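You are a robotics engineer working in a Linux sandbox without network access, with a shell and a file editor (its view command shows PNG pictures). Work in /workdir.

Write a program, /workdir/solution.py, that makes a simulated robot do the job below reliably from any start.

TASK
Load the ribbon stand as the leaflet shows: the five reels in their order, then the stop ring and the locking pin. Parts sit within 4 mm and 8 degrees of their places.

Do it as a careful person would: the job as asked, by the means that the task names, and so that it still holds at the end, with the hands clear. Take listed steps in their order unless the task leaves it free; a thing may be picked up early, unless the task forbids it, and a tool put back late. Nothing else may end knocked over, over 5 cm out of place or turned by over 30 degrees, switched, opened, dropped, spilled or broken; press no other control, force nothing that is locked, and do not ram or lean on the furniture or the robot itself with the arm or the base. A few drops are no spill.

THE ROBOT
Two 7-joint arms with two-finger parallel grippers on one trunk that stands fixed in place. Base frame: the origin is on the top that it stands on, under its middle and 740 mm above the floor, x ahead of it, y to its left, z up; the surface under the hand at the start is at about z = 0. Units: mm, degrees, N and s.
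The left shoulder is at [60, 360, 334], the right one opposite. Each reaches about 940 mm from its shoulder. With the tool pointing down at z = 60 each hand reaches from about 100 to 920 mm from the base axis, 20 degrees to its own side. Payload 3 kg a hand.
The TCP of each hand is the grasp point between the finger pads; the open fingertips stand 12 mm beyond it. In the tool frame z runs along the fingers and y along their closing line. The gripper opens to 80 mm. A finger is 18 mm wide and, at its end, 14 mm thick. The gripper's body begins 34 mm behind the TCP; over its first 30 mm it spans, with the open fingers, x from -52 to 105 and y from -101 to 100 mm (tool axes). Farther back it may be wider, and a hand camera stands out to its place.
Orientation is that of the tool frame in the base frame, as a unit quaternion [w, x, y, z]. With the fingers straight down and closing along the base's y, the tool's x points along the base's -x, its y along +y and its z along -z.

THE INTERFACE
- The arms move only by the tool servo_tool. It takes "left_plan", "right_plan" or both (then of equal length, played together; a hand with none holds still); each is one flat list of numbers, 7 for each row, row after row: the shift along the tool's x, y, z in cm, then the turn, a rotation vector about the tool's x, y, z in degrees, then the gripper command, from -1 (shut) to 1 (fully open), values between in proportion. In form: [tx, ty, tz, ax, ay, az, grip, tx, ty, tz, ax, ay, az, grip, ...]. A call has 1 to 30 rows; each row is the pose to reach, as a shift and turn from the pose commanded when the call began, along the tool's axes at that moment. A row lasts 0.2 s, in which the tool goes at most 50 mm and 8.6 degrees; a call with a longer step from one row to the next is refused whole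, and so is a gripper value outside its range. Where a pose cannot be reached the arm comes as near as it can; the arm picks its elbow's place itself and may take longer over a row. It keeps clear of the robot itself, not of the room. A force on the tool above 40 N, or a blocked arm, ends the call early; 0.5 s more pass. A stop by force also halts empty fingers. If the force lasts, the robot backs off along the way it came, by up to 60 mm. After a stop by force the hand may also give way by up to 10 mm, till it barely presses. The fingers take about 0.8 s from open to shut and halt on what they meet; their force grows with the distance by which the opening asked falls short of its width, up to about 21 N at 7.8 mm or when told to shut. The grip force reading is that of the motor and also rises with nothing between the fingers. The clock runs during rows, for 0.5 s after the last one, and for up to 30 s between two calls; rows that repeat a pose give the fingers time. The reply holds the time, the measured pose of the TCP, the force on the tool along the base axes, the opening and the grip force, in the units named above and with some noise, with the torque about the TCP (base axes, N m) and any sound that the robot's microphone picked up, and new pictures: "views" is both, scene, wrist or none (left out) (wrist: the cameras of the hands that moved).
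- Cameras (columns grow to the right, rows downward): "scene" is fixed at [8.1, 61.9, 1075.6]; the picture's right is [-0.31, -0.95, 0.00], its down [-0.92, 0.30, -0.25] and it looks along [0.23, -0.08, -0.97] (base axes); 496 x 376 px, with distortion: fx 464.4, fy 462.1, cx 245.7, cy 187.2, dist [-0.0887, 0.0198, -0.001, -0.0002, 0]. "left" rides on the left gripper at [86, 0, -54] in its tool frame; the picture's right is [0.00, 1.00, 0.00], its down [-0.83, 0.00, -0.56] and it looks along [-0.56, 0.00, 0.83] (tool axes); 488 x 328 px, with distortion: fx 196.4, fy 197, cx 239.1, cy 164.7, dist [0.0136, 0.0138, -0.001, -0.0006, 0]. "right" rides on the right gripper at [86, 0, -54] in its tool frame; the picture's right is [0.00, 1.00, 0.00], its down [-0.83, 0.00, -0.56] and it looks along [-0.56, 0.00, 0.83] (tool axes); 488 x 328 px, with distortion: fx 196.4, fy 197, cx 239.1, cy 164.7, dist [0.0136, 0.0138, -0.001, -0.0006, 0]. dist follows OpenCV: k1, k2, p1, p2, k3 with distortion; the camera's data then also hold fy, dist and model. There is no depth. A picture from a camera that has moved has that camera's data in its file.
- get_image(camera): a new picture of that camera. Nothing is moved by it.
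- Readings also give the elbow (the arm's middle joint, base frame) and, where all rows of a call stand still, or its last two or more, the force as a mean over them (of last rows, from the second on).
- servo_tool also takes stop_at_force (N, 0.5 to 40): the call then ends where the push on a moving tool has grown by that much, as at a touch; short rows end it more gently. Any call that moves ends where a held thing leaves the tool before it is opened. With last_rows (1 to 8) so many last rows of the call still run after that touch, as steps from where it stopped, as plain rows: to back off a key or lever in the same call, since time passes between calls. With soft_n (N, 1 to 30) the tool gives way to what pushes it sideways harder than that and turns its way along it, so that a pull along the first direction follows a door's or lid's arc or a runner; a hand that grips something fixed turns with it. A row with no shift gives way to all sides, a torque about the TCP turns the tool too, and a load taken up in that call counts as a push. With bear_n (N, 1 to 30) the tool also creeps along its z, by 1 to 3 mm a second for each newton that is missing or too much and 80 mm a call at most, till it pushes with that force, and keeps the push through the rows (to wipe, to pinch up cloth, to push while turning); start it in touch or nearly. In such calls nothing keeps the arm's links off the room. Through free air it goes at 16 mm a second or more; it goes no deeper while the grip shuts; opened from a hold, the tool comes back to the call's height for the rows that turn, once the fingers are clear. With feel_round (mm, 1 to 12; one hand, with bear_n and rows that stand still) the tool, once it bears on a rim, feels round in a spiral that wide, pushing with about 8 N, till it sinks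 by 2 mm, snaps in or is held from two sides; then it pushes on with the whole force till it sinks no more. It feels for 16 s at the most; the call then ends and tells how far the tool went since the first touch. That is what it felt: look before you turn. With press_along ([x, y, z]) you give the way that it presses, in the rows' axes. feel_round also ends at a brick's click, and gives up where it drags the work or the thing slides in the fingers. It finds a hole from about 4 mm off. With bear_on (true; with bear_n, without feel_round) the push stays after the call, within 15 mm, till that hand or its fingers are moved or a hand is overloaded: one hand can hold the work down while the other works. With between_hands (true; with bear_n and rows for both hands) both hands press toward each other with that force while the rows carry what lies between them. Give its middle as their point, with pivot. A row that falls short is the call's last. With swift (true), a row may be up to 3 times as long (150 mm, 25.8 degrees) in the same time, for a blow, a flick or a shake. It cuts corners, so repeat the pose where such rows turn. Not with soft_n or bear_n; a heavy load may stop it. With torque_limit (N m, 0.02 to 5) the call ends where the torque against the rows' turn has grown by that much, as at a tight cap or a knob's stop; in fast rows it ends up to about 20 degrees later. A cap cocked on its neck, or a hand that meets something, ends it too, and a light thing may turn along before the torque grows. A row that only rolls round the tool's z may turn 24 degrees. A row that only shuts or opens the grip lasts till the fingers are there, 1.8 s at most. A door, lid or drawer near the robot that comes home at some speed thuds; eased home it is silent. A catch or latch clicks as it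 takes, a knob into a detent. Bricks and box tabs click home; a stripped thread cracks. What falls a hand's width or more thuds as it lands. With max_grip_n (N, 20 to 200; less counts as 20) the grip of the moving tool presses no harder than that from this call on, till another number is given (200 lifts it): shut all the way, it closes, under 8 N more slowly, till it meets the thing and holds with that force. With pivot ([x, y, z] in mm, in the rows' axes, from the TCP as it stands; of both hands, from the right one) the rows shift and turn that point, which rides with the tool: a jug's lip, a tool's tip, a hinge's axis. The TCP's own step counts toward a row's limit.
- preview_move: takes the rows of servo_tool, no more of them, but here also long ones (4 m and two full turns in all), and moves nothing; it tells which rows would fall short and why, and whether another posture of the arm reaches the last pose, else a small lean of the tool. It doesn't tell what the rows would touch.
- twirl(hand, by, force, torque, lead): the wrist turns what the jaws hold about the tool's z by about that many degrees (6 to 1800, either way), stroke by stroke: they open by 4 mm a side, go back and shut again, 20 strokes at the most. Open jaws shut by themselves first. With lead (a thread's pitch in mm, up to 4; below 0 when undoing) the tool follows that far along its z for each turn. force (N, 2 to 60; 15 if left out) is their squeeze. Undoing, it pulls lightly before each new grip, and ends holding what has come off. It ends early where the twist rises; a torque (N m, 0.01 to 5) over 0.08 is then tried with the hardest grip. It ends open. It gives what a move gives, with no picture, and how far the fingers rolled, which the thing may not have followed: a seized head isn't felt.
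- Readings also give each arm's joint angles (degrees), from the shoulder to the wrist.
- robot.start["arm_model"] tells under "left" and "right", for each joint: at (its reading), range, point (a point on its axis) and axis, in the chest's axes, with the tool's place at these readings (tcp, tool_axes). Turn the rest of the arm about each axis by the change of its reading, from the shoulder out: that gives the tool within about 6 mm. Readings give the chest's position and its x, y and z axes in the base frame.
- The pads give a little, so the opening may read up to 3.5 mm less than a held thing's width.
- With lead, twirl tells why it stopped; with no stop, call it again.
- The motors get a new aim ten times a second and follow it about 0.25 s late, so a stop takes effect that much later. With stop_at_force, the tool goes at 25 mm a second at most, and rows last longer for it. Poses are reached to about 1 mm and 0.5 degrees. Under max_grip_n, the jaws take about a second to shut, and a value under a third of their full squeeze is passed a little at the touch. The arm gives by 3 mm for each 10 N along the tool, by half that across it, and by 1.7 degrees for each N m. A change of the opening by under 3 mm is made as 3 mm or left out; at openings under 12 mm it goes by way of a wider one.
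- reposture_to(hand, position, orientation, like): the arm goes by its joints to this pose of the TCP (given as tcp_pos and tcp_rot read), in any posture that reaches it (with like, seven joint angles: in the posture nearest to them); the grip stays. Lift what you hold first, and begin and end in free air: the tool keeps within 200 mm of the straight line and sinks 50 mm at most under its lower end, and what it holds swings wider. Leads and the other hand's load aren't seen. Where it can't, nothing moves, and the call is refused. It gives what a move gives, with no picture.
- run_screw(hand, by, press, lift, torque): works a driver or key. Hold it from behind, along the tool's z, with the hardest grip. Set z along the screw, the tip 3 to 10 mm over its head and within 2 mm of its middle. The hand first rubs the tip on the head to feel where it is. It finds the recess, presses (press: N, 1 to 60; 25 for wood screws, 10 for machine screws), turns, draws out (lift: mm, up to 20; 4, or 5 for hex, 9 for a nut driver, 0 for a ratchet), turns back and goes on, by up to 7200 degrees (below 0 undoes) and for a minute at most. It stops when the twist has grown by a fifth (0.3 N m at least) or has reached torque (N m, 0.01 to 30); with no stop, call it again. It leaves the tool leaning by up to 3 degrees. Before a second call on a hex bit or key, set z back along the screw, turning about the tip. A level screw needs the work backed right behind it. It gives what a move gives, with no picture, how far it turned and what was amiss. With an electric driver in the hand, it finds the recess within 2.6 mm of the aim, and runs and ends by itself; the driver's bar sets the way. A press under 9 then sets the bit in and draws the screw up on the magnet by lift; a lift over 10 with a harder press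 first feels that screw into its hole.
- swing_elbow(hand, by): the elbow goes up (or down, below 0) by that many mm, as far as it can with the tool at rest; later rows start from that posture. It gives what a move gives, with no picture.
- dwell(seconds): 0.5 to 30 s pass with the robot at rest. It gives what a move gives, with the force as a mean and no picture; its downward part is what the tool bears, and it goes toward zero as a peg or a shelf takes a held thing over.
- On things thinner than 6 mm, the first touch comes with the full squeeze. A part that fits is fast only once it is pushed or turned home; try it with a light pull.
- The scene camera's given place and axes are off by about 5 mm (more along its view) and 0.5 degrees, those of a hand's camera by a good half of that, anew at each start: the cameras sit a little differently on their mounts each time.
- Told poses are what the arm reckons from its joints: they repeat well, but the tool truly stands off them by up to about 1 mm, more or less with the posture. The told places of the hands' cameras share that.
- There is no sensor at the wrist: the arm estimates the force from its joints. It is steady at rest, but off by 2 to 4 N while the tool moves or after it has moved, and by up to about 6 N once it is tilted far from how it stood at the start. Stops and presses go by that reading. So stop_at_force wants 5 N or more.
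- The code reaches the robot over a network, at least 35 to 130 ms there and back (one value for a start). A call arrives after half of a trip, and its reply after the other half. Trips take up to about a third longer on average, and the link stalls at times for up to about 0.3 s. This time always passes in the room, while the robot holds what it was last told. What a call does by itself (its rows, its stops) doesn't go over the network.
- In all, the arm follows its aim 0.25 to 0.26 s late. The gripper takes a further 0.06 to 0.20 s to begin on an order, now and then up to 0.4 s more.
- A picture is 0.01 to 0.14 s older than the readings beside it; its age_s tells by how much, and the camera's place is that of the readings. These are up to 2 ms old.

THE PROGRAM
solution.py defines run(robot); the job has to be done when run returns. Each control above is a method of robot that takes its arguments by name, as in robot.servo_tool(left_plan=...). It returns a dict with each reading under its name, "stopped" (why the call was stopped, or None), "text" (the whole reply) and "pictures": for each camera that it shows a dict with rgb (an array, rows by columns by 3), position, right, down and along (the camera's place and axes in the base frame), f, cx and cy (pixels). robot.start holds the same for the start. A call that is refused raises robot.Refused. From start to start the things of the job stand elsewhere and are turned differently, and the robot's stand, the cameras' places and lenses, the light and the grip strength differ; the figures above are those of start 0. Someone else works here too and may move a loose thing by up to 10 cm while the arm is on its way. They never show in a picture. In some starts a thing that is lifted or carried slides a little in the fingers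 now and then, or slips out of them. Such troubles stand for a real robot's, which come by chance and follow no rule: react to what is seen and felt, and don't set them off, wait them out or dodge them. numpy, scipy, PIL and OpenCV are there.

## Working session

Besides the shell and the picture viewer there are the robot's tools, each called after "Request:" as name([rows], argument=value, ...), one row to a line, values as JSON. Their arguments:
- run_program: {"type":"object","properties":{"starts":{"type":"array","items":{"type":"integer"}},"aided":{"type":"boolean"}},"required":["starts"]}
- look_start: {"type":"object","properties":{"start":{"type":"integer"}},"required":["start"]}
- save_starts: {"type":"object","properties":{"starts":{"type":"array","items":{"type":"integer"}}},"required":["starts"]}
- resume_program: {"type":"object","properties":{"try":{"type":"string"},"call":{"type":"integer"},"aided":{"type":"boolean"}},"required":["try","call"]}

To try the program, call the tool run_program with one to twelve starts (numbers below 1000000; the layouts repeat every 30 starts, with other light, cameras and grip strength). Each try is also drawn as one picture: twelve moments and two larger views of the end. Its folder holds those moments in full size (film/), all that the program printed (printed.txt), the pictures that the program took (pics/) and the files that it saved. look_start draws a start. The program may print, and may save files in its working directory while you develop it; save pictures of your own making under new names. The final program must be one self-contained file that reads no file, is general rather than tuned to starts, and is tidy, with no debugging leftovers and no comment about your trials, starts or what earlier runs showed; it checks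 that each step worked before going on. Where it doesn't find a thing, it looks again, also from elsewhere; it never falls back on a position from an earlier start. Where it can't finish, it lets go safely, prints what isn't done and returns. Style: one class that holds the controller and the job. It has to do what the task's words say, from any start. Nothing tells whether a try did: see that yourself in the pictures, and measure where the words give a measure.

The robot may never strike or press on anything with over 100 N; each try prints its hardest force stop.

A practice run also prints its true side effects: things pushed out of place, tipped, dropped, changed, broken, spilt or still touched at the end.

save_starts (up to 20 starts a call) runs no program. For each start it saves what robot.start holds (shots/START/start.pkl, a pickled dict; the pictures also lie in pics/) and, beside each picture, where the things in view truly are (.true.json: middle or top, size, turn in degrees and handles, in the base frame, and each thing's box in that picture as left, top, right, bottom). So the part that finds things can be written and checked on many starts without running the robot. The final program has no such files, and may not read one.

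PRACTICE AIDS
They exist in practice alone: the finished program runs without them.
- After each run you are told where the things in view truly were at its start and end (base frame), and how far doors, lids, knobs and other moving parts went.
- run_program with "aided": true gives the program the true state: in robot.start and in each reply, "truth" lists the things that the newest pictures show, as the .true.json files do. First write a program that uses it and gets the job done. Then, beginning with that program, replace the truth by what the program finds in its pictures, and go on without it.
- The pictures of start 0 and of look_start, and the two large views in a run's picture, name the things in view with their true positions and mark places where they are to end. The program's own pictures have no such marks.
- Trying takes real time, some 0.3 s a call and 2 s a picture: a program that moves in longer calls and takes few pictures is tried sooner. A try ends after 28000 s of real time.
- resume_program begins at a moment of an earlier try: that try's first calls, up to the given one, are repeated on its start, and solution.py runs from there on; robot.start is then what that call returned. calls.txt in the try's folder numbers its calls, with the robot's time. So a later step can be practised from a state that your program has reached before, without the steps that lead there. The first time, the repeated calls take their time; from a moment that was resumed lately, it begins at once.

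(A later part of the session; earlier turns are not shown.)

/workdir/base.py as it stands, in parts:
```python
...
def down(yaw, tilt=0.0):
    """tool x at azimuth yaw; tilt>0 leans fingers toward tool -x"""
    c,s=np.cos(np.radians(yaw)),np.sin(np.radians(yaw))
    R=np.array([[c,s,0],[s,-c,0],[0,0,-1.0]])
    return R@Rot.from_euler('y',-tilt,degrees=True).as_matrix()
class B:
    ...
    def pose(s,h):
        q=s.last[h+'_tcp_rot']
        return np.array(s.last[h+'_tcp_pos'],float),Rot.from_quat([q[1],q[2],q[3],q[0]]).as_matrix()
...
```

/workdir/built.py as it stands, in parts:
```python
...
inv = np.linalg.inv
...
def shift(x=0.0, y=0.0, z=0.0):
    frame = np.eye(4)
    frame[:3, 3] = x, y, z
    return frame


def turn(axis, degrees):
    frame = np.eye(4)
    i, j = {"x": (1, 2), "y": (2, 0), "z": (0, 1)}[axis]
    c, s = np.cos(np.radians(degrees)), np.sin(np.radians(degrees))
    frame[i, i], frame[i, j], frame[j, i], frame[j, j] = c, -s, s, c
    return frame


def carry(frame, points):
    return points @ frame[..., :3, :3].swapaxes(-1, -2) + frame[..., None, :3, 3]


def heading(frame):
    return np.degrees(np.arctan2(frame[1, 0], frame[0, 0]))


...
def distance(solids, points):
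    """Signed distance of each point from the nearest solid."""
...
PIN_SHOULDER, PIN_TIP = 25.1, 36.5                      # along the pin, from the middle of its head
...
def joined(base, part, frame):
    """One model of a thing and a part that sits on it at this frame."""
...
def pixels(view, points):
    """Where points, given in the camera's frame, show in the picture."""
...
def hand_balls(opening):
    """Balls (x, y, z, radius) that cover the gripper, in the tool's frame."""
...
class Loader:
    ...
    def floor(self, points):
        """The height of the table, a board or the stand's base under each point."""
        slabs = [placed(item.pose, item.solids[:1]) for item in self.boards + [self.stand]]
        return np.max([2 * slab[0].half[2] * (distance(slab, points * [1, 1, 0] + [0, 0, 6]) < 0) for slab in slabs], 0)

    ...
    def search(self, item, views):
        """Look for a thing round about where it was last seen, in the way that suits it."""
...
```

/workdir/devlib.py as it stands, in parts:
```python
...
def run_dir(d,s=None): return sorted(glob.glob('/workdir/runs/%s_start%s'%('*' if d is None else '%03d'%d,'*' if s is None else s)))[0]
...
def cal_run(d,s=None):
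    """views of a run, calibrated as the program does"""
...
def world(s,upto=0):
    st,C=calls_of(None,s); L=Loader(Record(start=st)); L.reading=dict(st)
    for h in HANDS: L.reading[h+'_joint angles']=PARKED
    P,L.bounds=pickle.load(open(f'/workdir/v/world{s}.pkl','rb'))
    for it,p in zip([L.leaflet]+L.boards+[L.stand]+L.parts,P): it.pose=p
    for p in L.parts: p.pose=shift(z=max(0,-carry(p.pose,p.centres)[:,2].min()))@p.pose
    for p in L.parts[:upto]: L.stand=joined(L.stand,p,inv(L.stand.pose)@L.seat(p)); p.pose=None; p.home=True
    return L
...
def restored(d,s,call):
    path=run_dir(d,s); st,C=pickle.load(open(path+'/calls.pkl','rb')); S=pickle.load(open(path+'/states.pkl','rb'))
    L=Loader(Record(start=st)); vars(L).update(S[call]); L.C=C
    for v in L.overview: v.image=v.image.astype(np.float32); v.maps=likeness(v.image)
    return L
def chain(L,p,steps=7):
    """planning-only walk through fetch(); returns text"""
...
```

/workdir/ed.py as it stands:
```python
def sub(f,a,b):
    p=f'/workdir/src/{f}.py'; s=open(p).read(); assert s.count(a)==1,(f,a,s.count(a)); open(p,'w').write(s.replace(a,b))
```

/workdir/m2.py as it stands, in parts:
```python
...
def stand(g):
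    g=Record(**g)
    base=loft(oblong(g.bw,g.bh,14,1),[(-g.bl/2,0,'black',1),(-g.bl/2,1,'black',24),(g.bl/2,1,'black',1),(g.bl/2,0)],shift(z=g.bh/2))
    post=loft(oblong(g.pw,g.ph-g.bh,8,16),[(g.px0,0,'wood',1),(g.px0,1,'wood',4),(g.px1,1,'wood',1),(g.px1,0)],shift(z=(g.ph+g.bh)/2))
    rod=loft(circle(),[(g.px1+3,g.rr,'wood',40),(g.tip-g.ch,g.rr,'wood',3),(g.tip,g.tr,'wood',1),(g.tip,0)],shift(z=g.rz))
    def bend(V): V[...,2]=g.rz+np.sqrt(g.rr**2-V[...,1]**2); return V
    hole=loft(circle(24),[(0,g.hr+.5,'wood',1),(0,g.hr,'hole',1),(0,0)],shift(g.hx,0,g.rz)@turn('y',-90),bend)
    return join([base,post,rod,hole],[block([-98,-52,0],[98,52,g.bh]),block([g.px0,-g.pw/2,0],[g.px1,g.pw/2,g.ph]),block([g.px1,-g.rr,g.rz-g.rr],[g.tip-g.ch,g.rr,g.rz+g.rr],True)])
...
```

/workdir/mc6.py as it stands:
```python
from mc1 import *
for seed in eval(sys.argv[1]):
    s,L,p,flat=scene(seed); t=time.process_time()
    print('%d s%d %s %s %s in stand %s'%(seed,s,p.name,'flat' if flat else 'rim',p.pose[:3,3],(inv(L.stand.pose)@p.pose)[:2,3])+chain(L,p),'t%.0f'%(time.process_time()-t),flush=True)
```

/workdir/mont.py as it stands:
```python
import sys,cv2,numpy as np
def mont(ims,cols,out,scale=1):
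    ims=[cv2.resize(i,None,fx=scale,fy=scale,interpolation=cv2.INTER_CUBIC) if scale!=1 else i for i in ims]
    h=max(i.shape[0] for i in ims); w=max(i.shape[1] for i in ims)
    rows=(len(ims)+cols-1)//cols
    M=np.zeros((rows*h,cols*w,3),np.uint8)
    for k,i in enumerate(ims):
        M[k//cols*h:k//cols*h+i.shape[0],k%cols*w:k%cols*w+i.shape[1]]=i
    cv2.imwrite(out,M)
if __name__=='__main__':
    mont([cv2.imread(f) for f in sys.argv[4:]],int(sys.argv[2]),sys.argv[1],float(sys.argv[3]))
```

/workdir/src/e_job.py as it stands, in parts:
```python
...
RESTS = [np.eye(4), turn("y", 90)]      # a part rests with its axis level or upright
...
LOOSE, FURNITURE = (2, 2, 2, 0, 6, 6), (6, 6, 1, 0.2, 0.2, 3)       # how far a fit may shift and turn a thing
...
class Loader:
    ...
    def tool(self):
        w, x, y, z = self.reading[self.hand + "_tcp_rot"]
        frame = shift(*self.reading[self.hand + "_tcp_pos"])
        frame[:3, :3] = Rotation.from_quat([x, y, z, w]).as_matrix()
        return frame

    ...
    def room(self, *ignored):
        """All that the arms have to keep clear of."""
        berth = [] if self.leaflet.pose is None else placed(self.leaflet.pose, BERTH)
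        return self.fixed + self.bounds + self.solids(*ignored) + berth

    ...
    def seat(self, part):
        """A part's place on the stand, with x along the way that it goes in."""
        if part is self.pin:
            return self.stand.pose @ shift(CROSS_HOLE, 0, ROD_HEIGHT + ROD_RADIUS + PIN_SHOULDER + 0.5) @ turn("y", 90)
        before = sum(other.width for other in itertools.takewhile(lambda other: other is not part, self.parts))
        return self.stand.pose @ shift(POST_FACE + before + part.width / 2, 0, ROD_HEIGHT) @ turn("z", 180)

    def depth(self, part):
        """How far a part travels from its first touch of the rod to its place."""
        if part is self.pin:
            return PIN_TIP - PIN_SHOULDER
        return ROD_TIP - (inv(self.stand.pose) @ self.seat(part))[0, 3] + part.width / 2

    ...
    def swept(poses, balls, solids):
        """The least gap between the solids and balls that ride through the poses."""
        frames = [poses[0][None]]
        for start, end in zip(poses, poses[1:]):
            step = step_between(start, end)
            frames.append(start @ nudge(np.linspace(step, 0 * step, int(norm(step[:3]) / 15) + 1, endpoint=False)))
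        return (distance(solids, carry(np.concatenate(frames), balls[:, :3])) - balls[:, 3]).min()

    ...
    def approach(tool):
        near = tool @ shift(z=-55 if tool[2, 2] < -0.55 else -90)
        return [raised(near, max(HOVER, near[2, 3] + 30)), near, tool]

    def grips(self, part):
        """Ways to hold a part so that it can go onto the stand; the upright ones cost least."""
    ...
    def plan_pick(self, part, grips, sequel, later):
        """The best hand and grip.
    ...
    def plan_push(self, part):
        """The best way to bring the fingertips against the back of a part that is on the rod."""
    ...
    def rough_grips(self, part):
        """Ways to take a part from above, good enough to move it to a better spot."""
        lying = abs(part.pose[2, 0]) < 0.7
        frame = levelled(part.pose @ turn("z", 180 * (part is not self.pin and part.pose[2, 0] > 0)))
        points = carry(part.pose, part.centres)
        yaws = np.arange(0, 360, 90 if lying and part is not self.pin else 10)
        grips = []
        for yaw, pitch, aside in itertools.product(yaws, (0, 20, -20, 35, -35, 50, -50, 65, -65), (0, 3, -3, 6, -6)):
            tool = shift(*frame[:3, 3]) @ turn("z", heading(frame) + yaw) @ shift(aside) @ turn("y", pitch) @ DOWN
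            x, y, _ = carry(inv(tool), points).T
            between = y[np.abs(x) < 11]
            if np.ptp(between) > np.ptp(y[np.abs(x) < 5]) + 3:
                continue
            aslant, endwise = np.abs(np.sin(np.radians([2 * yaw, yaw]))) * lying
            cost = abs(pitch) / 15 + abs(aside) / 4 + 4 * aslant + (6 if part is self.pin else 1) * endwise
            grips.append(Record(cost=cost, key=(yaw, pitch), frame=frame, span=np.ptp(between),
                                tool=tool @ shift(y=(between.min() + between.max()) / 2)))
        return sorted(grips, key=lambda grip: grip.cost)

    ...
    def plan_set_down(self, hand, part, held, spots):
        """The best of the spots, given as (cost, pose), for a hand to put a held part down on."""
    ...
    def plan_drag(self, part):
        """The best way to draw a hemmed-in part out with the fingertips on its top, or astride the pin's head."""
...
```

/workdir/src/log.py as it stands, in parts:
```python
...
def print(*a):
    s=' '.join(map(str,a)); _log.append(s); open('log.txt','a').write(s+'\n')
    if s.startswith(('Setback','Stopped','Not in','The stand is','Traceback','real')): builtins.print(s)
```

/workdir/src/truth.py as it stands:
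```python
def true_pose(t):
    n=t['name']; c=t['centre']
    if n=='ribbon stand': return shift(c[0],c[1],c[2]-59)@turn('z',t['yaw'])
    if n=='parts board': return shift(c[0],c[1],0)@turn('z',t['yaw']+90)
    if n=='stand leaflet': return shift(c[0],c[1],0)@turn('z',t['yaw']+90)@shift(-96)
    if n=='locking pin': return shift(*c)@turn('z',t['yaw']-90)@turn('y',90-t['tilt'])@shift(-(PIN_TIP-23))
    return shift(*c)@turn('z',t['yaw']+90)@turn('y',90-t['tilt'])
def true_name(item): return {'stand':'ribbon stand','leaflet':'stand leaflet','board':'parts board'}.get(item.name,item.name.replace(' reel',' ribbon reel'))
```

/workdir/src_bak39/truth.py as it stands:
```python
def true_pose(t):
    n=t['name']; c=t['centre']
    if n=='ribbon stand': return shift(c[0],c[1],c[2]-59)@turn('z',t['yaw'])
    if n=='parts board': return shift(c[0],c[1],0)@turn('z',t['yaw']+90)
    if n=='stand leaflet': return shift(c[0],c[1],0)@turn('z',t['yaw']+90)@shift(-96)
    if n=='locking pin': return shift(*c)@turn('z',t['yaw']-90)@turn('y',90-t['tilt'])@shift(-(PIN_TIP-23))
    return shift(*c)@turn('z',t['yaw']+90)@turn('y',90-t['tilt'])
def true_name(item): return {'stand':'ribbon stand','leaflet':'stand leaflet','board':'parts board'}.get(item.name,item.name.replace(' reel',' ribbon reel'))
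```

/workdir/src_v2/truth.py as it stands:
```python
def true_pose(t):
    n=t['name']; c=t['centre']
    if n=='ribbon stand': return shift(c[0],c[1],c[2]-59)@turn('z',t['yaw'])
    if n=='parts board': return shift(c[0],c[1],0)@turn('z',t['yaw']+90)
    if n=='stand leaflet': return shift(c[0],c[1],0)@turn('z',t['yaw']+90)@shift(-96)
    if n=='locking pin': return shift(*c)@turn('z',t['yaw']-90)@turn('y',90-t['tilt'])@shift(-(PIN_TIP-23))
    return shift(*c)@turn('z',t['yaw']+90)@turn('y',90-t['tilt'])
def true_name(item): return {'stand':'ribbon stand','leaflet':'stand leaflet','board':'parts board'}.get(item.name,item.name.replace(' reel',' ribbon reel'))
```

```bash
cd /workdir && export OMP_NUM_THREADS=1 OPENBLAS_NUM_THREADS=1 && sed -n '147p;150,151p;154p;157,158p;161,163p' runs/042_start173/log.txt | cut -c1-250; grep "locking pin n4" runs/042_start173/log.txt | cut -c1-250; cat > y4.py <<'E'
from devlib import *
np.set_printoptions(suppress=True,linewidth=220,precision=1)
V,cams,st=cal_run(42,173); ims=[]
for v in V:
    if v.call in(260,263,265,270,273,275,281,283,285):
        P=true_pose(v.truth['locking pin']); c=pixels(v,carry(inv(v.eye),P[None,:3,3]))[0].astype(int); h=28
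        ims.append(cv2.resize(v.rgb[c[1]-h:c[1]+h,c[0]-h:c[0]+h,::-1],(280,280),interpolation=cv2.INTER_CUBIC))
cv2.imwrite('v/y4.png',np.vstack([np.hstack(ims[:5]),np.hstack(ims[5:]+[0*ims[0]])]))
E
python3 y4.py
```

```text
   [260] loose locking pin n1 share 0.69 ratio 0.85 area 303 [0.67, 0.64, 0.69, 0.69, 224.0, 222.0, 228.0, 258.0] d[ -0.4  -0.5  -1.9  -0.4  15.4 -24.4] ERR[-1.7  7.7  1.1] tilt 28.8/0
   [263] loose locking pin n1 share 0.95 ratio 0.76 area 488 [0.95, 0.95, 0.92, 0.92, 372.0, 370.0, 371.0, 374.0] d[ 0.7  0.  -0.7 -0.   0.8 -0. ] ERR[-1.6  7.3  0.1] tilt 28.0/0
   [265] loose locking pin n2 share 0.85 ratio 0.68 area 1542 [0.77, 0.85, 0.86, 0.87, 915.0, 1054.0, 1025.0, 1010.0] d[-0.9  0.1  0.7 -0.4 28.9  0.1] ERR[-0.1  1.1 -0.4] tilt 0.8/0
   [270] loose locking pin n1 share 0.90 ratio 0.79 area 310 [0.69, 0.81, 0.79, 0.9, 233.0, 235.0, 240.0, 244.0] d[ 4.4  0.3 -1.2  0.8 15.4  0.6] ERR[-0.9  5.7 -4.3] tilt 14.5/0
   [273] loose locking pin n1 share 1.00 ratio 0.68 area 404 [1.0, 0.95, 1.0, 0.75, 259.0, 261.0, 277.0, 298.0] d[ 0.3 -0.4  0.9 -0.   0.3 -1.8] ERR[-0.3  6.7 -4.4] tilt 14.4/0
   [275] loose locking pin n2 share 0.79 ratio 0.63 area 1367 [0.79, 0.81, 0.81, 0.76, 868.0, 837.0, 813.0, 868.0] d[-3.   0.   0.4  0.  14.4  0. ] ERR[ 0.   3.  -1.9] tilt 0.0/0
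   [281] loose locking pin n1 share 0.95 ratio 0.66 area 350 [0.81, 0.95, 0.81, 0.88, 211.0, 231.0, 215.0, 236.0] d[  3.1   0.6  -4.6 144.    0.   -0. ] ERR[ 3.4 -0.2 -5. ] tilt 0.0/0
   [283] loose locking pin n2 share 0.75 ratio 0.68 area 1212 [0.75, 0.72, 0.79, 0.52, 826.0, 801.0, 833.0, 975.0] d[-0.4  0.4  0.4 -0.  -0.  -0. ] ERR[ 3.8  0.2 -4.6] tilt 0.0/0
   [285] loose locking pin n3 share 0.75 ratio 0.74 area 3612 [0.75, 0.74, 0.72, 0.72, 2677.0, 2632.0, 2660.0, 2661.0] d[-4.4 -1.5 -2.3 -0.   0.  -0.1] ERR[ 1.   0.4 -0.1] tilt 0.1/0
   [14] loose* locking pin n4 share 0.91 ratio 0.51 area 297 [0.38, 0.91, 0.91, 0.89, 0.53, 0.72, 0.67, 0.73, 83.0, 152.0, 149.0, 146.0, 145.0, 153.0, 153.0, 164.0] ERR[-1.  -0.3 -1. ] tilt 0.0/0
```

View /workdir/v/y4.png

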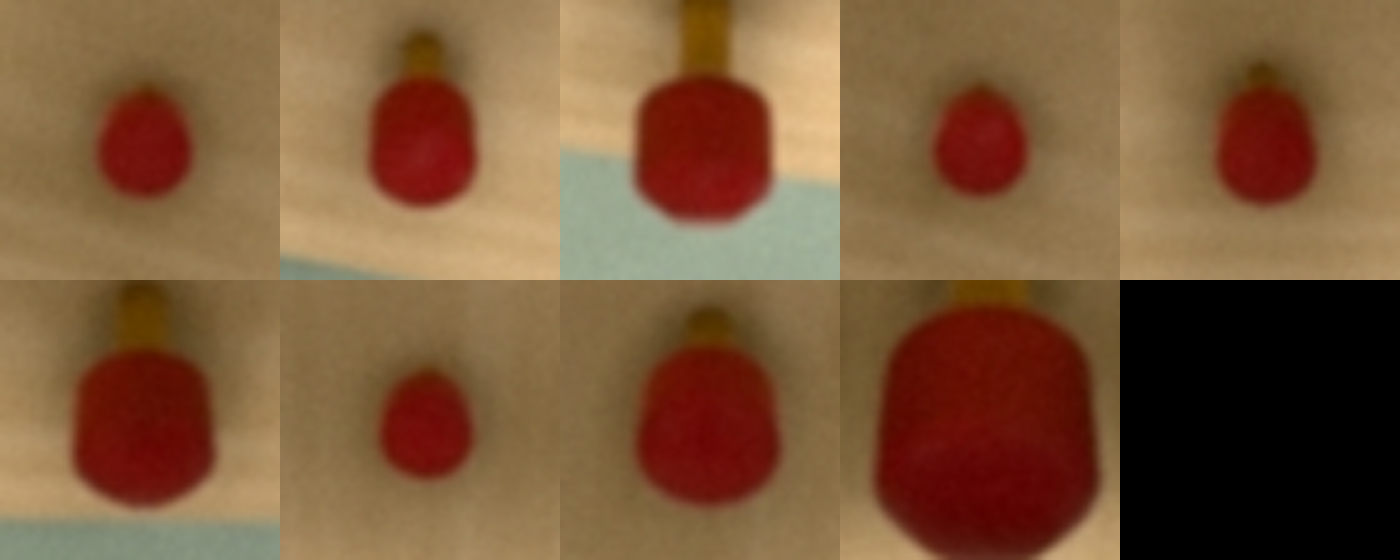

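```bash
cd /workdir && export OMP_NUM_THREADS=1 OPENBLAS_NUM_THREADS=1 && python3 - <<'E'
from ed import sub
sub('f_job','''        free = [(start, play) for start in starts]
''','''        free = [(start, play) for start in starts]
        if item is self.pin and play is LOOSE:      # on its tip it can only stand straight
            free = [(start, play) for start in starts if start[2, 0] > -0.8]
''')
sub('g_job','''        plan = self.plan_set_down(self.hand, part, held, spots)
        if plan.cost == np.inf:
            attitude = self.tool() @ held
            attitude[:3, 3] = 0
            plan = self.plan_set_down(self.hand, part, held, [(0, spot) for spot in self.free_spots(part, attitude)])
        if plan.cost == np.inf:
''','''        plan = self.plan_set_down(self.hand, part, held, spots)
        as_held = self.tool() @ held
        as_held[:3, 3] = 0
        for attitude in self.rests(part) + [as_held]:
            if plan.cost == np.inf:
                plan = self.plan_set_down(self.hand, part, held, [(0, spot) for spot in self.free_spots(part, attitude)])
        if plan.cost == np.inf:
''')
sub('e_job','''        for attitude in RESTS[:1] if part is self.pin else RESTS:
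''','''        for attitude in self.rests(part):
''')
sub('e_job','''    def free_spots(self''','''    def rests(self, part):
        """The attitudes in which a part can be put down."""
        return RESTS[:1] if part is self.pin else RESTS

    def free_spots(self''')
E
cat > y5.py <<'E'
from devlib import *
np.set_printoptions(suppress=True,linewidth=220,precision=1)
V,cams,st=cal_run(42,173); L=restored(42,173,254); V={v.call:v for v in V}; p=L.pin; P0=p.pose
for cs in ([260],[263],[263,265],[270],[273],[273,275],[281],[281,283],[281,283,285]):
    if len(cs)==1: p.pose=P0
    P=L.search(p,[V[c] for c in cs]); t=V[cs[-1]].truth['locking pin']; p.pose=P
    print(cs,(P@shift(PIN_TIP-23))[:3,3]-t['centre'],P[:3,0],L.last)
for s in (173,176):
    S=pickle.load(open(run_dir(42,s)+'/states.pkl','rb')); L=restored(42,s,max(S)); L.reading=[r for n,k,r in L.C if not isinstance(r,str) and 'left_tcp_pos' in r and r['time']<=L.reading['time']+3][-1]
    q=L.plan_set_down(L.hand,L.pin,L.load.frame,[(0,x) for x in L.free_spots(L.pin,RESTS[0])]); print(s,q.cost,q.cost<np.inf and (q.tool@L.load.frame)[:3])
E
timeout 500 python3 y5.py;  cat v/mc6a.txt v/mc6b.txt | cut -c1-230 | tail -n +4
```

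```text
[260] [ 0.2  0.7 -2.1] [-0.  0. -1.] (np.float64(0.6904761904761905), np.float64(0.5952748064213483), np.float64(376.88189837439927), [0.69, 0.74, 224.0, 239.0])
[263] [-0.4  2.8 -2.7] [ 0. -0. -1.] (np.float64(0.9444444444444444), np.float64(0.6558038190692875), np.float64(563.6906942101158), [0.94, 0.94, 370.0, 369.0])
[263, 265] [-0.2  1.5 -0.5] [ 0. -0. -1.] (np.float64(0.8658536585365854), np.float64(0.6482147513293994), np.float64(1457.9686952697684), [0.87, 0.89, 945.0, 967.0])
[270] [ 0.1  0.6 -2. ] [-0.  0. -1.] (np.float64(0.6428571428571429), np.float64(0.5946751346338041), np.float64(374.244206612222), [0.64, 0.54, 223.0, 217.0])
[273] [-0.   1.2 -2. ] [-0.  0. -1.] (np.float64(0.6875), np.float64(0.5343557294388359), np.float64(464.47365166834754), [0.69, 0.62, 248.0, 247.0])
[273, 275] [-0.   1.8 -0.9] [-0. -0. -1.] (np.float64(0.8831168831168831), np.float64(0.6279047390333525), np.float64(1410.821380039352), [0.88, 0.87, 886.0, 854.0])
[281] [ 0.8 -0.  -1.7] [ 0. -0. -1.] (np.float64(0.7142857142857143), np.float64(0.5462229066846316), np.float64(372.71419191732787), [0.71, 0.74, 204.0, 211.0])
[281, 283] [ 2.8  0.2 -3.4] [ 0. -0. -1.] (np.float64(0.7666666666666667), np.float64(0.6702212465998676), np.float64(1244.8587784122074), [0.77, 0.72, 834.0, 799.0])
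[281, 283, 285] [ 1.   0.4 -0.1] [-0. -0. -1.] (np.float64(0.7429906542056075), np.float64(0.7420432725594157), np.float64(3593.5250406521236), [0.74, 0.74, 2667.0, 2585.0])
173 inf False
176 2.1850638711310992 [[  0.7  -0.7  -0.  480. ]
 [  0.7   0.7  -0.  380. ]
 [  0.   -0.    1.   10.8]]
1020 s55 blue reel flat [ 294. -295.   29.] in stand [204.  71.] | pick r9.2 [240 -50] -> [400. 380.] rim 5.9 | pick l3.2 [0 0] t457
1022 s56 red reel rim [440. -67.  28.] in stand [155. -13.] | pick r5.5 [35  0] t1
```

```bash
cd /workdir; ps aux | grep mc6 | head; cat v/mc6a.txt v/mc6b.txt | cut -c1-200
```

```text
agent    12431  0.0  0.0   4320  2616 ?        S    12:39   0:00 grep mc6
1006 s45 green reel flat [ 186. -104.   13.] in stand [ 38. 100.] | pick l11.2 [250   0] -> [520. 380.] flat 12.3 | pick l7.4 [190 -50] -> [520. 380.] rim 4.5 | pick l2.1 [0 0] t253
1011 s38 gold reel flat [157. -28.  10.] in stand [164. -19.] | pick l12.5 [240   0] -> [560. 320.] flat 12.3 | pick l8.0 [200 -50] -> [560. 320.] rim 3.3 | pick l0.6 [0 0] t98
1012 s52 green reel flat [ 409. -134.   13.] in stand [178. -82.] | pick l8.2 [250   0] -> [500. 380.] flat 8.5 | pick l7.7 [ 45 180] t104
1020 s55 blue reel flat [ 294. -295.   29.] in stand [204.  71.] | pick r9.2 [240 -50] -> [400. 380.] rim 5.9 | pick l3.2 [0 0] t457
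1022 s56 red reel rim [440. -67.  28.] in stand [155. -13.] | pick r5.5 [35  0] t1
```

```bash
cd /workdir && export OMP_NUM_THREADS=1 OPENBLAS_NUM_THREADS=1 && pkill -f mc6.py; python3 - <<'E'
from ed import sub
sub('e_job','''        solids = self.room(part)
        rises = np.arange(0, (9.5 if part is self.pin else 12.5) - margin / 2, 0.5)
        for slack in (16, 10, 6):
            balls = hand_balls(span + slack)
            points = carry(tool, balls[:, :3]) + rises[:, None, None] * [0, 0, 1]
            fits = np.flatnonzero((distance(solids, points) - balls[:, 3]).min(1) > margin)
            if len(fits):
                higher = shift(z=rises[fits[0]]) @ tool
                if self.swept(self.approach(higher), balls, solids) > margin:
                    return span + slack, higher
        return None, None
''','''        solids, most = self.room(part), (9.5 if part is self.pin else 12.5) - margin / 2
        for slack in (16, 10, 6):
            balls, rise = hand_balls(span + slack), 0.0
            while rise < most and (lack := margin - self.swept([shift(z=rise) @ tool], balls, solids)) >= 0:
                rise += (int(2 * lack) + 1) / 2
            if rise < most and self.swept(self.approach(shift(z=rise) @ tool), balls, solids) > margin:
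                return span + slack, shift(z=rise) @ tool
        return None, None
''')
sub('e_job','''            grips.append(Record(cost=cost, key=(yaw, pitch), frame=frame, span=np.ptp(between),
                                tool=tool @ shift(y=(between.min() + between.max()) / 2)))
        return sorted(grips, key=lambda grip: grip.cost)
''','''            _, beside, above = (tool[:3, 0] / 100 - tool[:3, 2]) @ frame[:3, :3]
            rolled = frame @ turn("x", np.degrees(np.arctan2(-beside, above)))      # with its z toward the hand
            grips.append(Record(cost=cost, key=tuple(np.round(6 * frame[:3, 0] @ tool[:3, :3])), frame=rolled,
                                span=np.ptp(between), tool=tool @ shift(y=(between.min() + between.max()) / 2)))
        return grips
''')
E
nohup python3 mc6.py "[1006,1011,1012,1015]+list(range(1021,1400,2))" > v/mc6a.txt 2>&1 &
cd /workdir; nohup python3 mc6.py "range(1020,1400,2)" > v/mc6b.txt 2>&1 &
sleep 560; cat v/mc6a.txt v/mc6b.txt | grep -v " t[0-9]$" | cut -c1-230; cat v/mc6?.txt | wc -l
```

```text
1006 s45 green reel flat [ 186. -104.   13.] in stand [ 38. 100.] | pick l11.2 [-0. -0.  6.] -> [520. 380.] flat 12.4 | pick l7.2 [-5. -0.  4.] -> [520. 380.] rim 4.5 | pick l2.1 [0 0] t53
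1011 s38 gold reel flat [157. -28.  10.] in stand [164. -19.] | pick l9.7 [-5. -0.  4.] -> [560. 320.] rim 4.6 | pick l0.6 [0 0] t27
1012 s52 green reel flat [ 409. -134.   13.] in stand [178. -82.] | pick l8.2 [-0. -0.  6.] -> [500. 380.] flat 8.7 | pick l7.7 [ 45 180] t21
1015 s46 green reel flat [ 224. -106.   25.] in stand [ 61. -10.] | drag 10.5 [-54. -72.] | pick l14.5 [-5. -0.  4.] -> [380. 380.] rim 8.5 | pick l4.0 [0 0] t79
1021 s35 green reel flat [ 379. -344.   29.] in stand [-145.  219.] | pick r7.0 [-5. -0.  4.] -> [540. 320.] rim 3.7 | pick l1.2 [0 0] t20
1025 s52 stop ring flat [324. -25.  18.] in stand [76. 11.] | drag 7.6 [36. 83.] | pick r7.7 [ 45 180] t27
1029 s46 stop ring flat [ 223. -100.   18.] in stand [ 58. -16.] | NONE t22
1035 s35 green reel rim [ 296. -111.   40.] in stand [17. 32.] | drag 9.4 [  1. -40.] | pick l3.9 [0 0] t13
1037 s41 green reel flat [335. -59.  25.] in stand [54.  3.] | pick r6.7 [-5. -0.  4.] -> [540. 340.] rim 3.6 | pick l1.1 [0 0] t24
1039 s45 locking pin rim [199. -93.  10.] in stand [34. 83.] | pick l6.0 [ 6. -0. -0.] -> [520. 380.] rim 6.9 | pick l6.0 [40  0] t10
1049 s58 gold reel flat [187. -83.  10.] in stand [138. -77.] | pick r6.9 [-5. -0.  4.] -> [480. 260.] rim 3.8 | pick l1.2 [0 0] t36
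1055 s43 stop ring flat [294.  84.  22.] in stand [-66. 139.] | pick r8.4 [ 3. -0.  5.] -> [480. 320.] rim 5.9 | pick l1.1 [0 0] t46
Traceback (most recent call last):
ValueError: not enough values to unpack (expected 2, got 0)

During handling of the above exception, another exception occurred:

Traceback (most recent call last):
  File "/workdir/mc6.py", line 4, in <module>
    print('%d s%d %s %s %s in stand %s'%(seed,s,p.name,'flat' if flat else 'rim',p.pose[:3,3],(inv(L.stand.pose)@p.pose)[:2,3])+chain(L,p),'t%.0f'%(time.process_time()-t),flush=True)
                                                                                                                                ~~~~~^^^^^
  File "/workdir/devlib.py", line 95, in chain
    try: L.fetch(p)
         ~~~~~~~^^^
  File "/workdir/built.py", line 1421, in fetch
    self.pick(part, plan)
    ~~~~~~~~~^^^^^^^^^^^^
  File "/workdir/devlib.py", line 87, in pick
    L.hand=plan.hand; tool=L.make_room(part,plan.grip.tool,plan.grip.span,1.0)[1]; L.held=inv(tool)@plan.grip.frame; L.did='pick %s%.1f %s'%(plan.hand[0],plan.cost,np.array(plan.grip.key)); L.done=True
                                                                                          ~~~^^^^^^
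numpy.linalg.LinAlgError: 0-dimensional array given. Array must be at least two-dimensional
1020 s55 blue reel flat [ 294. -295.   29.] in stand [204.  71.] | pick r9.2 [-5. -0.  4.] -> [400. 380.] rim 5.9 | pick l3.2 [0 0] t36
1024 s46 green reel flat [ 172. -151.   13.] in stand [129.  -3.] | drag 21.5 [-80.  41.] | drag 11.8 [  2. -40.] | pick l16.4 [ 2. -0.  6.] -> [440. 420.] flat 12.9 | pick l11.2 [-5. -0.  4.] -> [380. 380.] rim 7.8 | pick l4.0 [0
1036 s41 green reel flat [412. -62.  13.] in stand [126. -20.] | pick l8.5 [-0. -0.  6.] -> [540. 340.] flat 8.5 | pick l7.6 [ 45 180] t29
1042 s52 green reel flat [376. -76.  13.] in stand [135. -31.] | pick l8.2 [-0. -0.  6.] -> [500. 380.] flat 8.7 | pick l7.7 [ 45 180] t22
1044 s38 red reel rim [ 318. -153.   40.] in stand [-32.  35.] | drag 8.0 [-38. -12.] | drag 7.1 [-38. -12.] | pick l6.1 [35  0] t28
1052 s49 gold reel flat [160. -40.  10.] in stand [130. -40.] | pick l11.7 [ 0. -0.  6.] -> [540. 280.] flat 12.4 | pick l7.8 [-5. -0.  4.] -> [540. 280.] rim 4.1 | pick l1.0 [0 0] t40
1054 s38 red reel flat [ 301. -127.   25.] in stand [-7. 18.] | drag 40.0 [-12. -38.] | pick l9.2 [-5. -0.  4.] -> [560. 320.] rim 4.6 | pick l0.6 [0 0] t49
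1058 s59 red reel flat [ 421. -263.   29.] in stand [-238.  129.] | pick r8.6 [ 3. -0.  5.] -> [540. 340.] rim 6.7 | pick l1.8 [0 0] t34
1064 s54 gold reel flat [164.  27.  10.] in stand [  95. -143.] | drag 9.3 [-48.  76.] | pick l7.6 [-5. -0.  4.] -> [560. 320.] rim 4.0 | pick l0.6 [0 0] t87
1068 s32 stop ring rim [402. -51.  30.] in stand [ 69. -19.] | pick l5.6 [ 0. -6.  0.] -> [560. 320.] rim 1.4 | pick l0.5 [0 0] t18
1070 s33 gold reel rim [ 270. -163.   40.] in stand [68. 19.] | NONE t16
78
```

```bash
cd /workdir && export OMP_NUM_THREADS=1 OPENBLAS_NUM_THREADS=1 && pkill -f mc6.py; cat v/mc6?.txt | grep -c "^1"; grep "NONE\|ENDL" v/mc6?.txt | cut -c1-200; python3 - <<'E'
from ed import sub
sub('e_job','''            while rise < most and (lack := margin - self.swept([shift(z=rise) @ tool], balls, solids)) >= 0:
                rise += (int(2 * lack) + 1) / 2
            if rise < most and self.swept(self.approach(shift(z=rise) @ tool), balls, solids) > margin:
                return span + slack, shift(z=rise) @ tool
''','''            while rise < most:
                higher = shift(z=rise) @ tool
                lack = margin - self.swept(self.approach(higher), balls, solids)
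                if lack < 0:
                    return span + slack, higher
                rise += (int(2 * lack) + 1) / 2
''')
E
sed -i "s/L.make_room(part,plan.grip.tool,plan.grip.span,1.0)\[1\]/L.make_room(part,plan.grip.tool,plan.grip.span,1.0)[1]/" devlib.py
cat > feas2.py <<'E'
from devlib import *
np.set_printoptions(suppress=True,linewidth=190,precision=0)
for s in eval(sys.argv[1]):
    L=world(s); t=time.process_time(); out='%d yaw %.0f:'%(s,heading(L.stand.pose))
    for p in L.parts:
        out+=' ||'+chain(L,p)[2:].replace('pick ','').replace(' [0 0]','')
        p.pose=L.seat(p)@shift(-(L.depth(p)-p.width-8)*(p is not L.pin)); p.on_rod=True; q=L.plan_push(p); out+='/%.1f'%q.cost*int(q.cost>2)
        L.stand=joined(L.stand,p,inv(L.stand.pose)@L.seat(p)); p.pose=None; p.on_rod=False
    print(out,'t%.0f'%(time.process_time()-t),flush=True)
E
(timeout 570 python3 feas2.py "range(30,45)" > f1.txt 2>&1 &) ; timeout 570 python3 feas2.py "range(45,60)" > f2.txt 2>&1; sleep 5; cat f1.txt f2.txt | cut -c1-300
```

```text
57
v/mc6a.txt:1029 s46 stop ring flat [ 223. -100.   18.] in stand [ 58. -16.] | NONE t22
v/mc6b.txt:1070 s33 gold reel rim [ 270. -163.   40.] in stand [68. 19.] | NONE t16
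v/mc6b.txt:1080 s48 locking pin rim [ 328. -176.   22.] in stand [ 60. -29.] | NONE t11
30 yaw 35: || r2.0 || r0.5 || l1.1 || l0.9 || l1.8 || r1.1 || drag 6.1 [14. 38.] | l1.8 [-6.  0.  0.] -> [520. 360.] rim 6.0 | r6.4 [40  0] t31
31 yaw -42: || l3.1 [12  0] || l1.5 [12  0] || l0.5 || l1.9 [12  0] || l1.8 || l2.5 [12  0] || l7.0 [45  0] t6
32 yaw 28: || r2.4 || r0.6 || l1.1 || r1.2 || l2.4 || r1.2 || r1.3 [90  0] t5
33 yaw -155: || l7.3 [12  0] || l1.8 || l0.6 || l1.6 || r7.4 [-0.  6.  0.] -> [480. 300.] rim 0.9 | l1.2 || l4.0 || r5.9 [ 6.  0. -2.] -> [480. 300.] rim 8.5 | l8.3 [35  0] t75
34 yaw 156: || r4.1 || r2.3 || l1.2 || l1.6 || l2.7 || r2.9 || l10.7 [ 5. -4.  0.] -> [500. 360.] rim 7.2 | l6.4 [45  0] t24
35 yaw 159: || l2.9 [12  0] || l1.8 [12  0] || l0.7 || r2.2 || l2.7 || r2.3 || r6.3 [45  0] t7
36 yaw 167: || l3.8 [12  0] || l2.6 [12  0] || l0.7 || l2.3 || l2.1 || r3.2 || l7.1 [0. 6. 0.] -> [500. 360.] rim 6.7 | r7.0 [40  0] t23
37 yaw -98: || l5.6 [25  0] || l1.0 [12  0] || l0.5 || l1.4 [12  0] || r8.2 [-0. -6.  0.] -> [500. 300.] rim 1.8 | l1.1 || l2.2 [12  0] || drag 8.3 [12. 38.] | r3.7 [6. 0. 0.] -> [400. 320.] rim 7.6 | r6.6 [40  0] t73
38 yaw 158: || l3.3 [12  0] || l2.0 [12  0] || l0.6 || l1.9 || l1.9 || r3.1 || l10.3 [0. 6. 0.] -> [560. 320.] rim 6.7 | l6.9 [40  0] t18
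39 yaw -3: || r2.9 [12  0] || l1.3 || l0.5 || l0.7 || l4.0 [ 12 180] || l1.2 [12  0] || r9.2 [30  0] t5
40 yaw 146: || r4.2 || r2.6 || l1.6 || l2.2 || l2.5 || r3.2 || r7.0 [40  0] t11
41 yaw 15: || r2.4 || r0.6 || l1.1 || r1.1 || l2.8 || r1.1 || r1.3 [90  0] t5
42 yaw 156: || l1.3 || r1.3 || l1.3 || r1.3 || l2.7 || r1.3 || r1.9 [90  0] t6
45 yaw 144: || r3.2 || r1.3 || l2.7 || r1.9 || l4.0 || r2.2 [12  0] || r2.3 [75  0] t14
46 yaw -145: || l7.4 [12  0] || l2.3 || l0.8 || l1.4 || l2.1 || l4.7 || r7.2 [40  0] t12
47 yaw 25: || l1.1 || r1.2 || l1.1 || r1.1 || l2.4 || r3.5 [25  0] || r6.9 [-5.  2.  1.] -> [ 400. -440.] rim 6.6 | r5.3 [45  0] t15
48 yaw -97: || l3.7 [25  0] || l0.5 || l0.6 || l0.5 || l5.5 [12  0] || l1.5 [12  0] || r8.0 [35  0] t11
49 yaw 152: || r4.5 || l1.7 || l0.9 || l1.3 || l5.3 [25  0] || l1.5 [12  0] || drag 7.7 [12. 38.] | l8.0 [45  0] t23
50 yaw 22: || l2.4 || r1.5 [12  0] || l1.1 || l0.7 || l2.8 || r1.8 || l5.2 [ 6.  0. -2.] -> [460. 360.] rim 7.1 | r6.5 [40  0] t15
51 yaw 42: || l1.1 || r1.1 || l1.0 || r1.1 || l2.4 || r1.1 || drag 7.4 [39. -9.] | l6.9 [45  0] t22
52 yaw -10: || l1.2 || r1.2 || l1.1 || r1.4 || l3.8 [ 0. -6.  0.] -> [400.  60.] rim 0.9 | l0.5 || r2.8 || r10.5 [-6.  2. -1.] -> [400.  60.] rim 8.7 | l8.4 [30  0] t41
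53 yaw 17: || r2.3 || r0.6 || l1.1 || r1.1 || l3.4 || r1.1 || r1.3 [90  0] t6
54 yaw -165: || l5.4 [12  0] || l1.8 || l0.6 || l1.8 || l1.9 || l3.0 || r8.0 [50  0] t16
55 yaw -110: || l4.0 || l2.1 || l0.5 || l0.8 || l1.8 || l4.6/2.0 || l7.2 [35  0] t12
56 yaw 6: || r2.3 || r0.6 || l1.1 || r1.2 || l2.4 || r1.2 || r6.7 [40  0] t4
57 yaw 139: || l5.9 [12  0] || l2.4 || l0.8 || l2.2 || r7.5 [-0. -6.  0.] -> [380. -80.] rim 1.0 | l1.4 || r3.8 || r6.9 [35  0] t43
58 yaw -178: || l5.7 [12  0] || l1.9 || l0.6 || l1.5 || r7.5 [-0. -6.  0.] -> [480. 260.] rim 1.0 | l1.2 || l4.8 || r4.4 [75  0] t52
59 yaw 160: || l3.1 || l2.5 || l1.2 || l2.0 || l2.9 || r2.5 || r2.9 [90  0] t12
```

```bash
cd /workdir && export OMP_NUM_THREADS=1 OPENBLAS_NUM_THREADS=1 && cat > mc7.py <<'E'
from devlib import *
np.set_printoptions(suppress=True,linewidth=190,precision=0)
def scene(seed):
    """a part dropped at the line-up, resting on or by the stand's base"""
    rng=np.random.default_rng(seed); s=rng.integers(30,60); k=rng.choice([0,1,2,3,4,5,5,6,6,6]); L=world(s,k); p=L.parts[k]
    while True:
        xy=(L.stand.pose@shift(*rng.normal([64 if p is L.pin else 85,0],[22,25])))[:2,3]; flat=rng.random()<.75 and p is not L.pin
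        P=shift(*xy)@turn('z',rng.uniform(0,360))@turn('y',90*flat); pts=carry(P,p.centres)
        f=L.floor(P[None,:3,3]); P=shift(z=f[0]-pts[:,2].min())@P
        if distance(L.room(p),carry(P,p.centres)).min()>-.1: break
    p.pose=P; return s,L,p,flat
if __name__=='__main__':
  for seed in eval(sys.argv[1]):
    s,L,p,flat=scene(seed); t=time.process_time(); rel=inv(L.stand.pose)@p.pose
    out='%d s%d yaw %.0f %s %s at %s h%.0f'%(seed,s,heading(L.stand.pose),p.name,'flat' if flat else 'rim',rel[:3,3],heading(rel))
    r=L.plan_pick(p,L.rough_grips(p),lambda *a:0,{}); out+=' rough %.1f'%r.cost
    if r.cost>12: d=L.plan_drag(p); out+=' drag %.1f'%d.cost+' NONE'*int(min(r.cost,d.cost)==np.inf)
    print(out,'t%.0f'%(time.process_time()-t),flush=True)
E
(timeout 500 python3 mc7.py "range(0,120,2)" > v/mc7a.txt 2>&1 &) ; timeout 500 python3 mc7.py "range(1,120,2)" > v/mc7b.txt 2>&1; sleep 10; cat v/mc7?.txt | awk '{n[$5 $6]++; if ($0~/NONE/) m[$5 $6]++} END{for(k in n) print k,m[k]+0,n[k]}'; grep -h NONE v/mc7?.txt | sort -k5,6 | cut -c1-70
```

```text
redreel 0 7
goldreel 0 9
pinkreel 1 14
stopring 5 27
lockingpin 22 44
greenreel 0 10
bluereel 0 9
10 s53 yaw 17 locking pin rim at [ 48. -20.  22.] h168 rough inf drag 
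101 s39 yaw -3 locking pin rim at [19. 15. 22.] h109 rough inf drag in
115 s48 yaw -97 locking pin rim at [ 21. -18.  22.] h97 rough inf drag
13 s56 yaw 6 locking pin rim at [-4. 24. 22.] h22 rough inf drag inf N
28 s49 yaw 152 locking pin rim at [67. -6. 22.] h-134 rough inf drag i
31 s46 yaw -145 locking pin rim at [70. 15. 22.] h29 rough inf drag in
37 s34 yaw 156 locking pin rim at [ 54. -33.  22.] h-41 rough inf drag
40 s46 yaw -145 locking pin rim at [ 40. -19.  22.] h34 rough inf drag
41 s49 yaw 152 locking pin rim at [70. -0. 22.] h154 rough inf drag in
42 s32 yaw 28 locking pin rim at [41. 19. 22.] h6 rough inf drag inf N
5 s50 yaw 22 locking pin rim at [35. -6. 22.] h-3 rough inf drag inf N
50 s53 yaw 17 locking pin rim at [53. 17. 22.] h69 rough inf drag inf 
51 s41 yaw 15 locking pin rim at [50.  2. 22.] h-92 rough inf drag inf
55 s58 yaw -178 locking pin rim at [-1. -8. 22.] h-5 rough inf drag in
66 s58 yaw -178 locking pin rim at [ 52. -12.  22.] h-12 rough inf dra
76 s46 yaw -145 locking pin rim at [30. 16. 22.] h-135 rough inf drag 
79 s33 yaw -155 locking pin rim at [48. 10. 22.] h-174 rough inf drag 
80 s57 yaw 139 locking pin rim at [ 55. -15.  22.] h72 rough inf drag 
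84 s49 yaw 152 locking pin rim at [60. 16. 22.] h151 rough inf drag in
93 s58 yaw -178 locking pin rim at [46. 29. 22.] h57 rough inf drag in
96 s54 yaw -165 locking pin rim at [ 96. -21.  22.] h-3 rough inf drag
98 s40 yaw 146 locking pin rim at [37. 14. 22.] h-115 rough inf drag i
70 s49 yaw 152 pink reel rim at [63. 23. 40.] h115 rough inf drag inf 
15 s57 yaw 139 stop ring flat at [73. 13. 18.] h26 rough inf drag inf 
16 s46 yaw -145 stop ring rim at [77. 14. 30.] h-148 rough inf drag in
39 s59 yaw 160 stop ring flat at [91.  5. 18.] h48 rough inf drag inf 
45 s57 yaw 139 stop ring rim at [71.  3. 30.] h45 rough inf drag inf N
95 s43 yaw -18 stop ring rim at [116.  22.  18.] h-57 rough inf drag i
```

```bash
cd /workdir && export OMP_NUM_THREADS=1 OPENBLAS_NUM_THREADS=1 && rm -rf src_t && cp -r src src_t && sed -i 's/(0, 20, -20, 35, -35, 50, -50, 65, -65)/(0, 20, -20, 28, -28, 35, -35, 43, -43, 50, -50, 55, -55, 60, -60, 65, -65)/' src_t/e_job.py && A=$(grep -h NONE v/mc7a.txt | cut -d' ' -f1 | tr '\n' ','); B=$(grep -h NONE v/mc7b.txt | cut -d' ' -f1 | tr '\n' ','); (SRC=src_t timeout 500 python3 mc7.py "[$A]" > /tmp/a.txt 2>&1 &) ; SRC=src_t timeout 500 python3 mc7.py "[$B]" > /tmp/b.txt 2>&1; sleep 5; cat /tmp/a.txt /tmp/b.txt | grep -v NONE; cat > mc8.py <<'E'
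from mc7 import *
for seed in eval(sys.argv[1]):
    s,L,p,flat=scene(seed); P=p.pose; out='%d %s %s'%(seed,p.name,(inv(L.stand.pose)@P)[:2,3]); k=[q is p for q in L.parts].index(True)
    for j in (k-1,k-2,k-3,0):
        L=world(s,j); p=L.parts[k]; p.pose=P
        for q in L.parts[j:k]: q.pose=None
        r=L.plan_pick(p,L.rough_grips(p),lambda *a:0,{}); out+=' %d:%.0f'%(j,r.cost)
        if r.cost<np.inf: break
    print(out,flush=True)
E
(SRC=src_t timeout 400 python3 mc8.py "[$A]" > /tmp/a.txt 2>&1 &) ; SRC=src_t timeout 400 python3 mc8.py "[$B]" > /tmp/b.txt 2>&1; cat /tmp/a.txt /tmp/b.txt
```

```text
10 s53 yaw 17 locking pin rim at [ 48. -20.  22.] h168 rough 14.8 drag inf t20
50 s53 yaw 17 locking pin rim at [53. 17. 22.] h69 rough 5.8 t2
66 s58 yaw -178 locking pin rim at [ 52. -12.  22.] h-12 rough 12.4 drag inf t13
70 s49 yaw 152 pink reel rim at [63. 23. 40.] h115 rough 25.1 drag inf t4
96 s54 yaw -165 locking pin rim at [ 96. -21.  22.] h-3 rough 14.6 drag inf t17
13 s56 yaw 6 locking pin rim at [-4. 24. 22.] h22 rough 15.3 drag inf t18
31 s46 yaw -145 locking pin rim at [70. 15. 22.] h29 rough 14.5 drag inf t17
Still running in the background as job /tmp/bash_jobs.1000/72b440f98021 (pid 12656).
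```

```bash
cd /workdir; tail -n +8 /tmp/bash_jobs.1000/72b440f98021/stdout
```

```text
10 locking pin [ 48. -20.] 5:15
16 stop ring [77. 14.] 4:inf 3:inf 2:inf 0:inf
28 locking pin [67. -6.] 5:inf 4:11
40 locking pin [ 40. -19.] 5:inf 4:inf 3:15
42 locking pin [41. 19.] 5:inf 4:8
50 locking pin [53. 17.] 5:6
66 locking pin [ 52. -12.] 5:12
70 pink reel [63. 23.] 2:25
76 locking pin [30. 16.] 5:inf 4:inf 3:7
80 locking pin [ 55. -15.] 5:inf 4:9
84 locking pin [60. 16.] 5:inf 4:inf 3:inf 0:inf
96 locking pin [ 96. -21.] 5:15
5 locking pin [35. -6.] 5:inf 4:13
13 locking pin [-4. 24.] 5:15
15 stop ring [73. 13.] 4:inf 3:inf 2:inf 0:inf
31 locking pin [70. 15.] 5:14
37 locking pin [ 54. -33.] 5:inf 4:8
39 stop ring [91.  5.] 4:inf 3:inf 2:inf 0:inf
41 locking pin [70. -0.] 5:inf 4:14
45 stop ring [71.  3.] 4:inf 3:inf 2:inf 0:inf
```

```bash
cd /workdir && export OMP_NUM_THREADS=1 OPENBLAS_NUM_THREADS=1 && python3 - <<'E'
from ed import sub
sub('e_job','(0, 20, -20, 35, -35, 50, -50, 65, -65)','range(-65, 66, 5)')
E
(timeout 570 python3 feas2.py "[30,33,34,36,37,38,43,44]" > f1.txt 2>&1 &) ; timeout 570 python3 feas2.py "[47,49,50,51,52,57,58]" > f2.txt 2>&1; sleep 60; cat f1.txt f2.txt | sed 's/|| [lr][0-9.]* \(\[[0-9 ]*\] \)\?||/||/g; s/|| [lr][0-9.]* \(\[[0-9 ]*\] \)\?||/||/g; s/|| [lr][0-9.]* \(\[[0-9 ]*\] \)\?||/||/g' | cut -c1-300; sed -n 1,32p src/e_job.py
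```

```text
30 yaw 35: || drag 6.1 [14. 38.] | l1.7 [-6.  0. -1.] -> [520. 360.] rim 6.1 | r6.4 [40  0] t59
33 yaw -155: || r7.4 [-0.  6.  0.] -> [480. 300.] rim 0.9 | l1.2 || r4.9 [-6. -0. -2.] -> [400. 320.] rim 8.9 | l8.5 [35  0] t95
34 yaw 156: || l10.7 [ 5. -4.  0.] -> [500. 360.] rim 7.2 | l6.4 [45  0] t43
36 yaw 167: || l7.1 [0. 6. 0.] -> [500. 360.] rim 6.7 | r7.0 [40  0] t30
37 yaw -98: || r8.2 [-0. -6.  0.] -> [500. 300.] rim 1.8 | l1.1 || drag 8.3 [12. 38.] | r3.7 [6. 0. 0.] -> [400. 320.] rim 7.6 | r6.6 [40  0] t104
47 yaw 25: || r6.9 [-5.  2.  1.] -> [ 400. -440.] rim 6.6 | r5.3 [45  0] t21
49 yaw 152: || drag 7.7 [12. 38.] | l8.0 [45  0] t43
50 yaw 22: || l3.3 [ 6. -0. -1.] -> [460. 360.] rim 6.5 | r6.5 [40  0] t14
51 yaw 42: || drag 7.4 [39. -9.] | l6.9 [45  0] t39
52 yaw -10: || l3.8 [ 0. -6.  0.] -> [400.  60.] rim 0.9 | l0.5 || r8.4 [-6.  1. -1.] -> [400.  60.] rim 6.8 | r6.2 [35  0] t50
57 yaw 139: || r7.5 [-0. -6.  0.] -> [380. -80.] rim 1.0 | l1.4 || r6.9 [35  0] t60
58 yaw -178: || r7.5 [-0. -6.  0.] -> [480. 260.] rim 1.0 | l1.2 || r4.4 [75  0] t63
# ---------------------------------------------------------------- the controller and the job

HANDS = ("left", "right")
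HOVER = 175.0               # height of the tool on its way, clear of the loaded stand
RESTS = [np.eye(4), turn("y", 90)]      # a part rests with its axis level or upright
LIFT = shift(z=18)          # how a part is first raised, before the hand draws back with it
TOUCH = 6.0                 # force that ends a careful move
FORK, ASTRIDE = 22.0, 13.0  # openings with which the fingers straddle the rod, and the top of a part
ARM_GAP, MAST_GAP = 70, 15  # room that an arm leaves to the other arm and to the camera's mast
SWING_GAPS = (28, 12)       # and to all things while it swings, the wider one if it can
LOOSE, FURNITURE = (2, 2, 2, 0, 6, 6), (6, 6, 1, 0.2, 0.2, 3)       # how far a fit may shift and turn a thing
HELD, SLIDING, LEANING = (2, 0.3, 2, 0, 3, 1), (4, 0.7, 0.7, 0, 1.4, 1.4), (2, 3, 3, 0, 6, 6)
POKES = [(0, 0), (1.4, 0), (-1.4, 0), (2.8, 0), (-2.8, 0), (0.7, 1.1), (0.7, -1.1), (-0.7, 1.1), (-0.7, -1.1)]
VIEWPOINTS = [{"right": ((345, -400, 0), (345, -130, 0)), "left": ((345, 380, 0), (345, 130, 0))},
              {"right": ((430, -500, 40), (400, -60, -25)), "left": ((400, 400, -40), (400, 40, 25))},
              {"right": ((260, -560, -60), (300, -220, 60)), "left": ((330, 330, 50), (300, 200, -60))}]


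class Loader:
    def __init__(self, robot):
        self.robot = robot
        self.reading = robot.start
        chest = shift(*robot.start["chest position"])
        chest[:3, :3] = np.transpose(robot.start["chest axes"])
        self.arms = {hand: make_arm(robot.start["arm_model"][hand], chest) for hand in HANDS}
        self.cameras = {}
        for self.hand in HANDS:
            told = inv(self.tool()) @ told_eye(robot.start["pictures"][self.hand])
            self.cameras[self.hand] = Record(told=told, place=told, gains=np.ones(3, np.float32))
        self.chance = np.random.default_rng(0)
        self.openings = {hand: 80.0 for hand in HANDS}
        self.hand = None            # the hand that is away from its parking place
```

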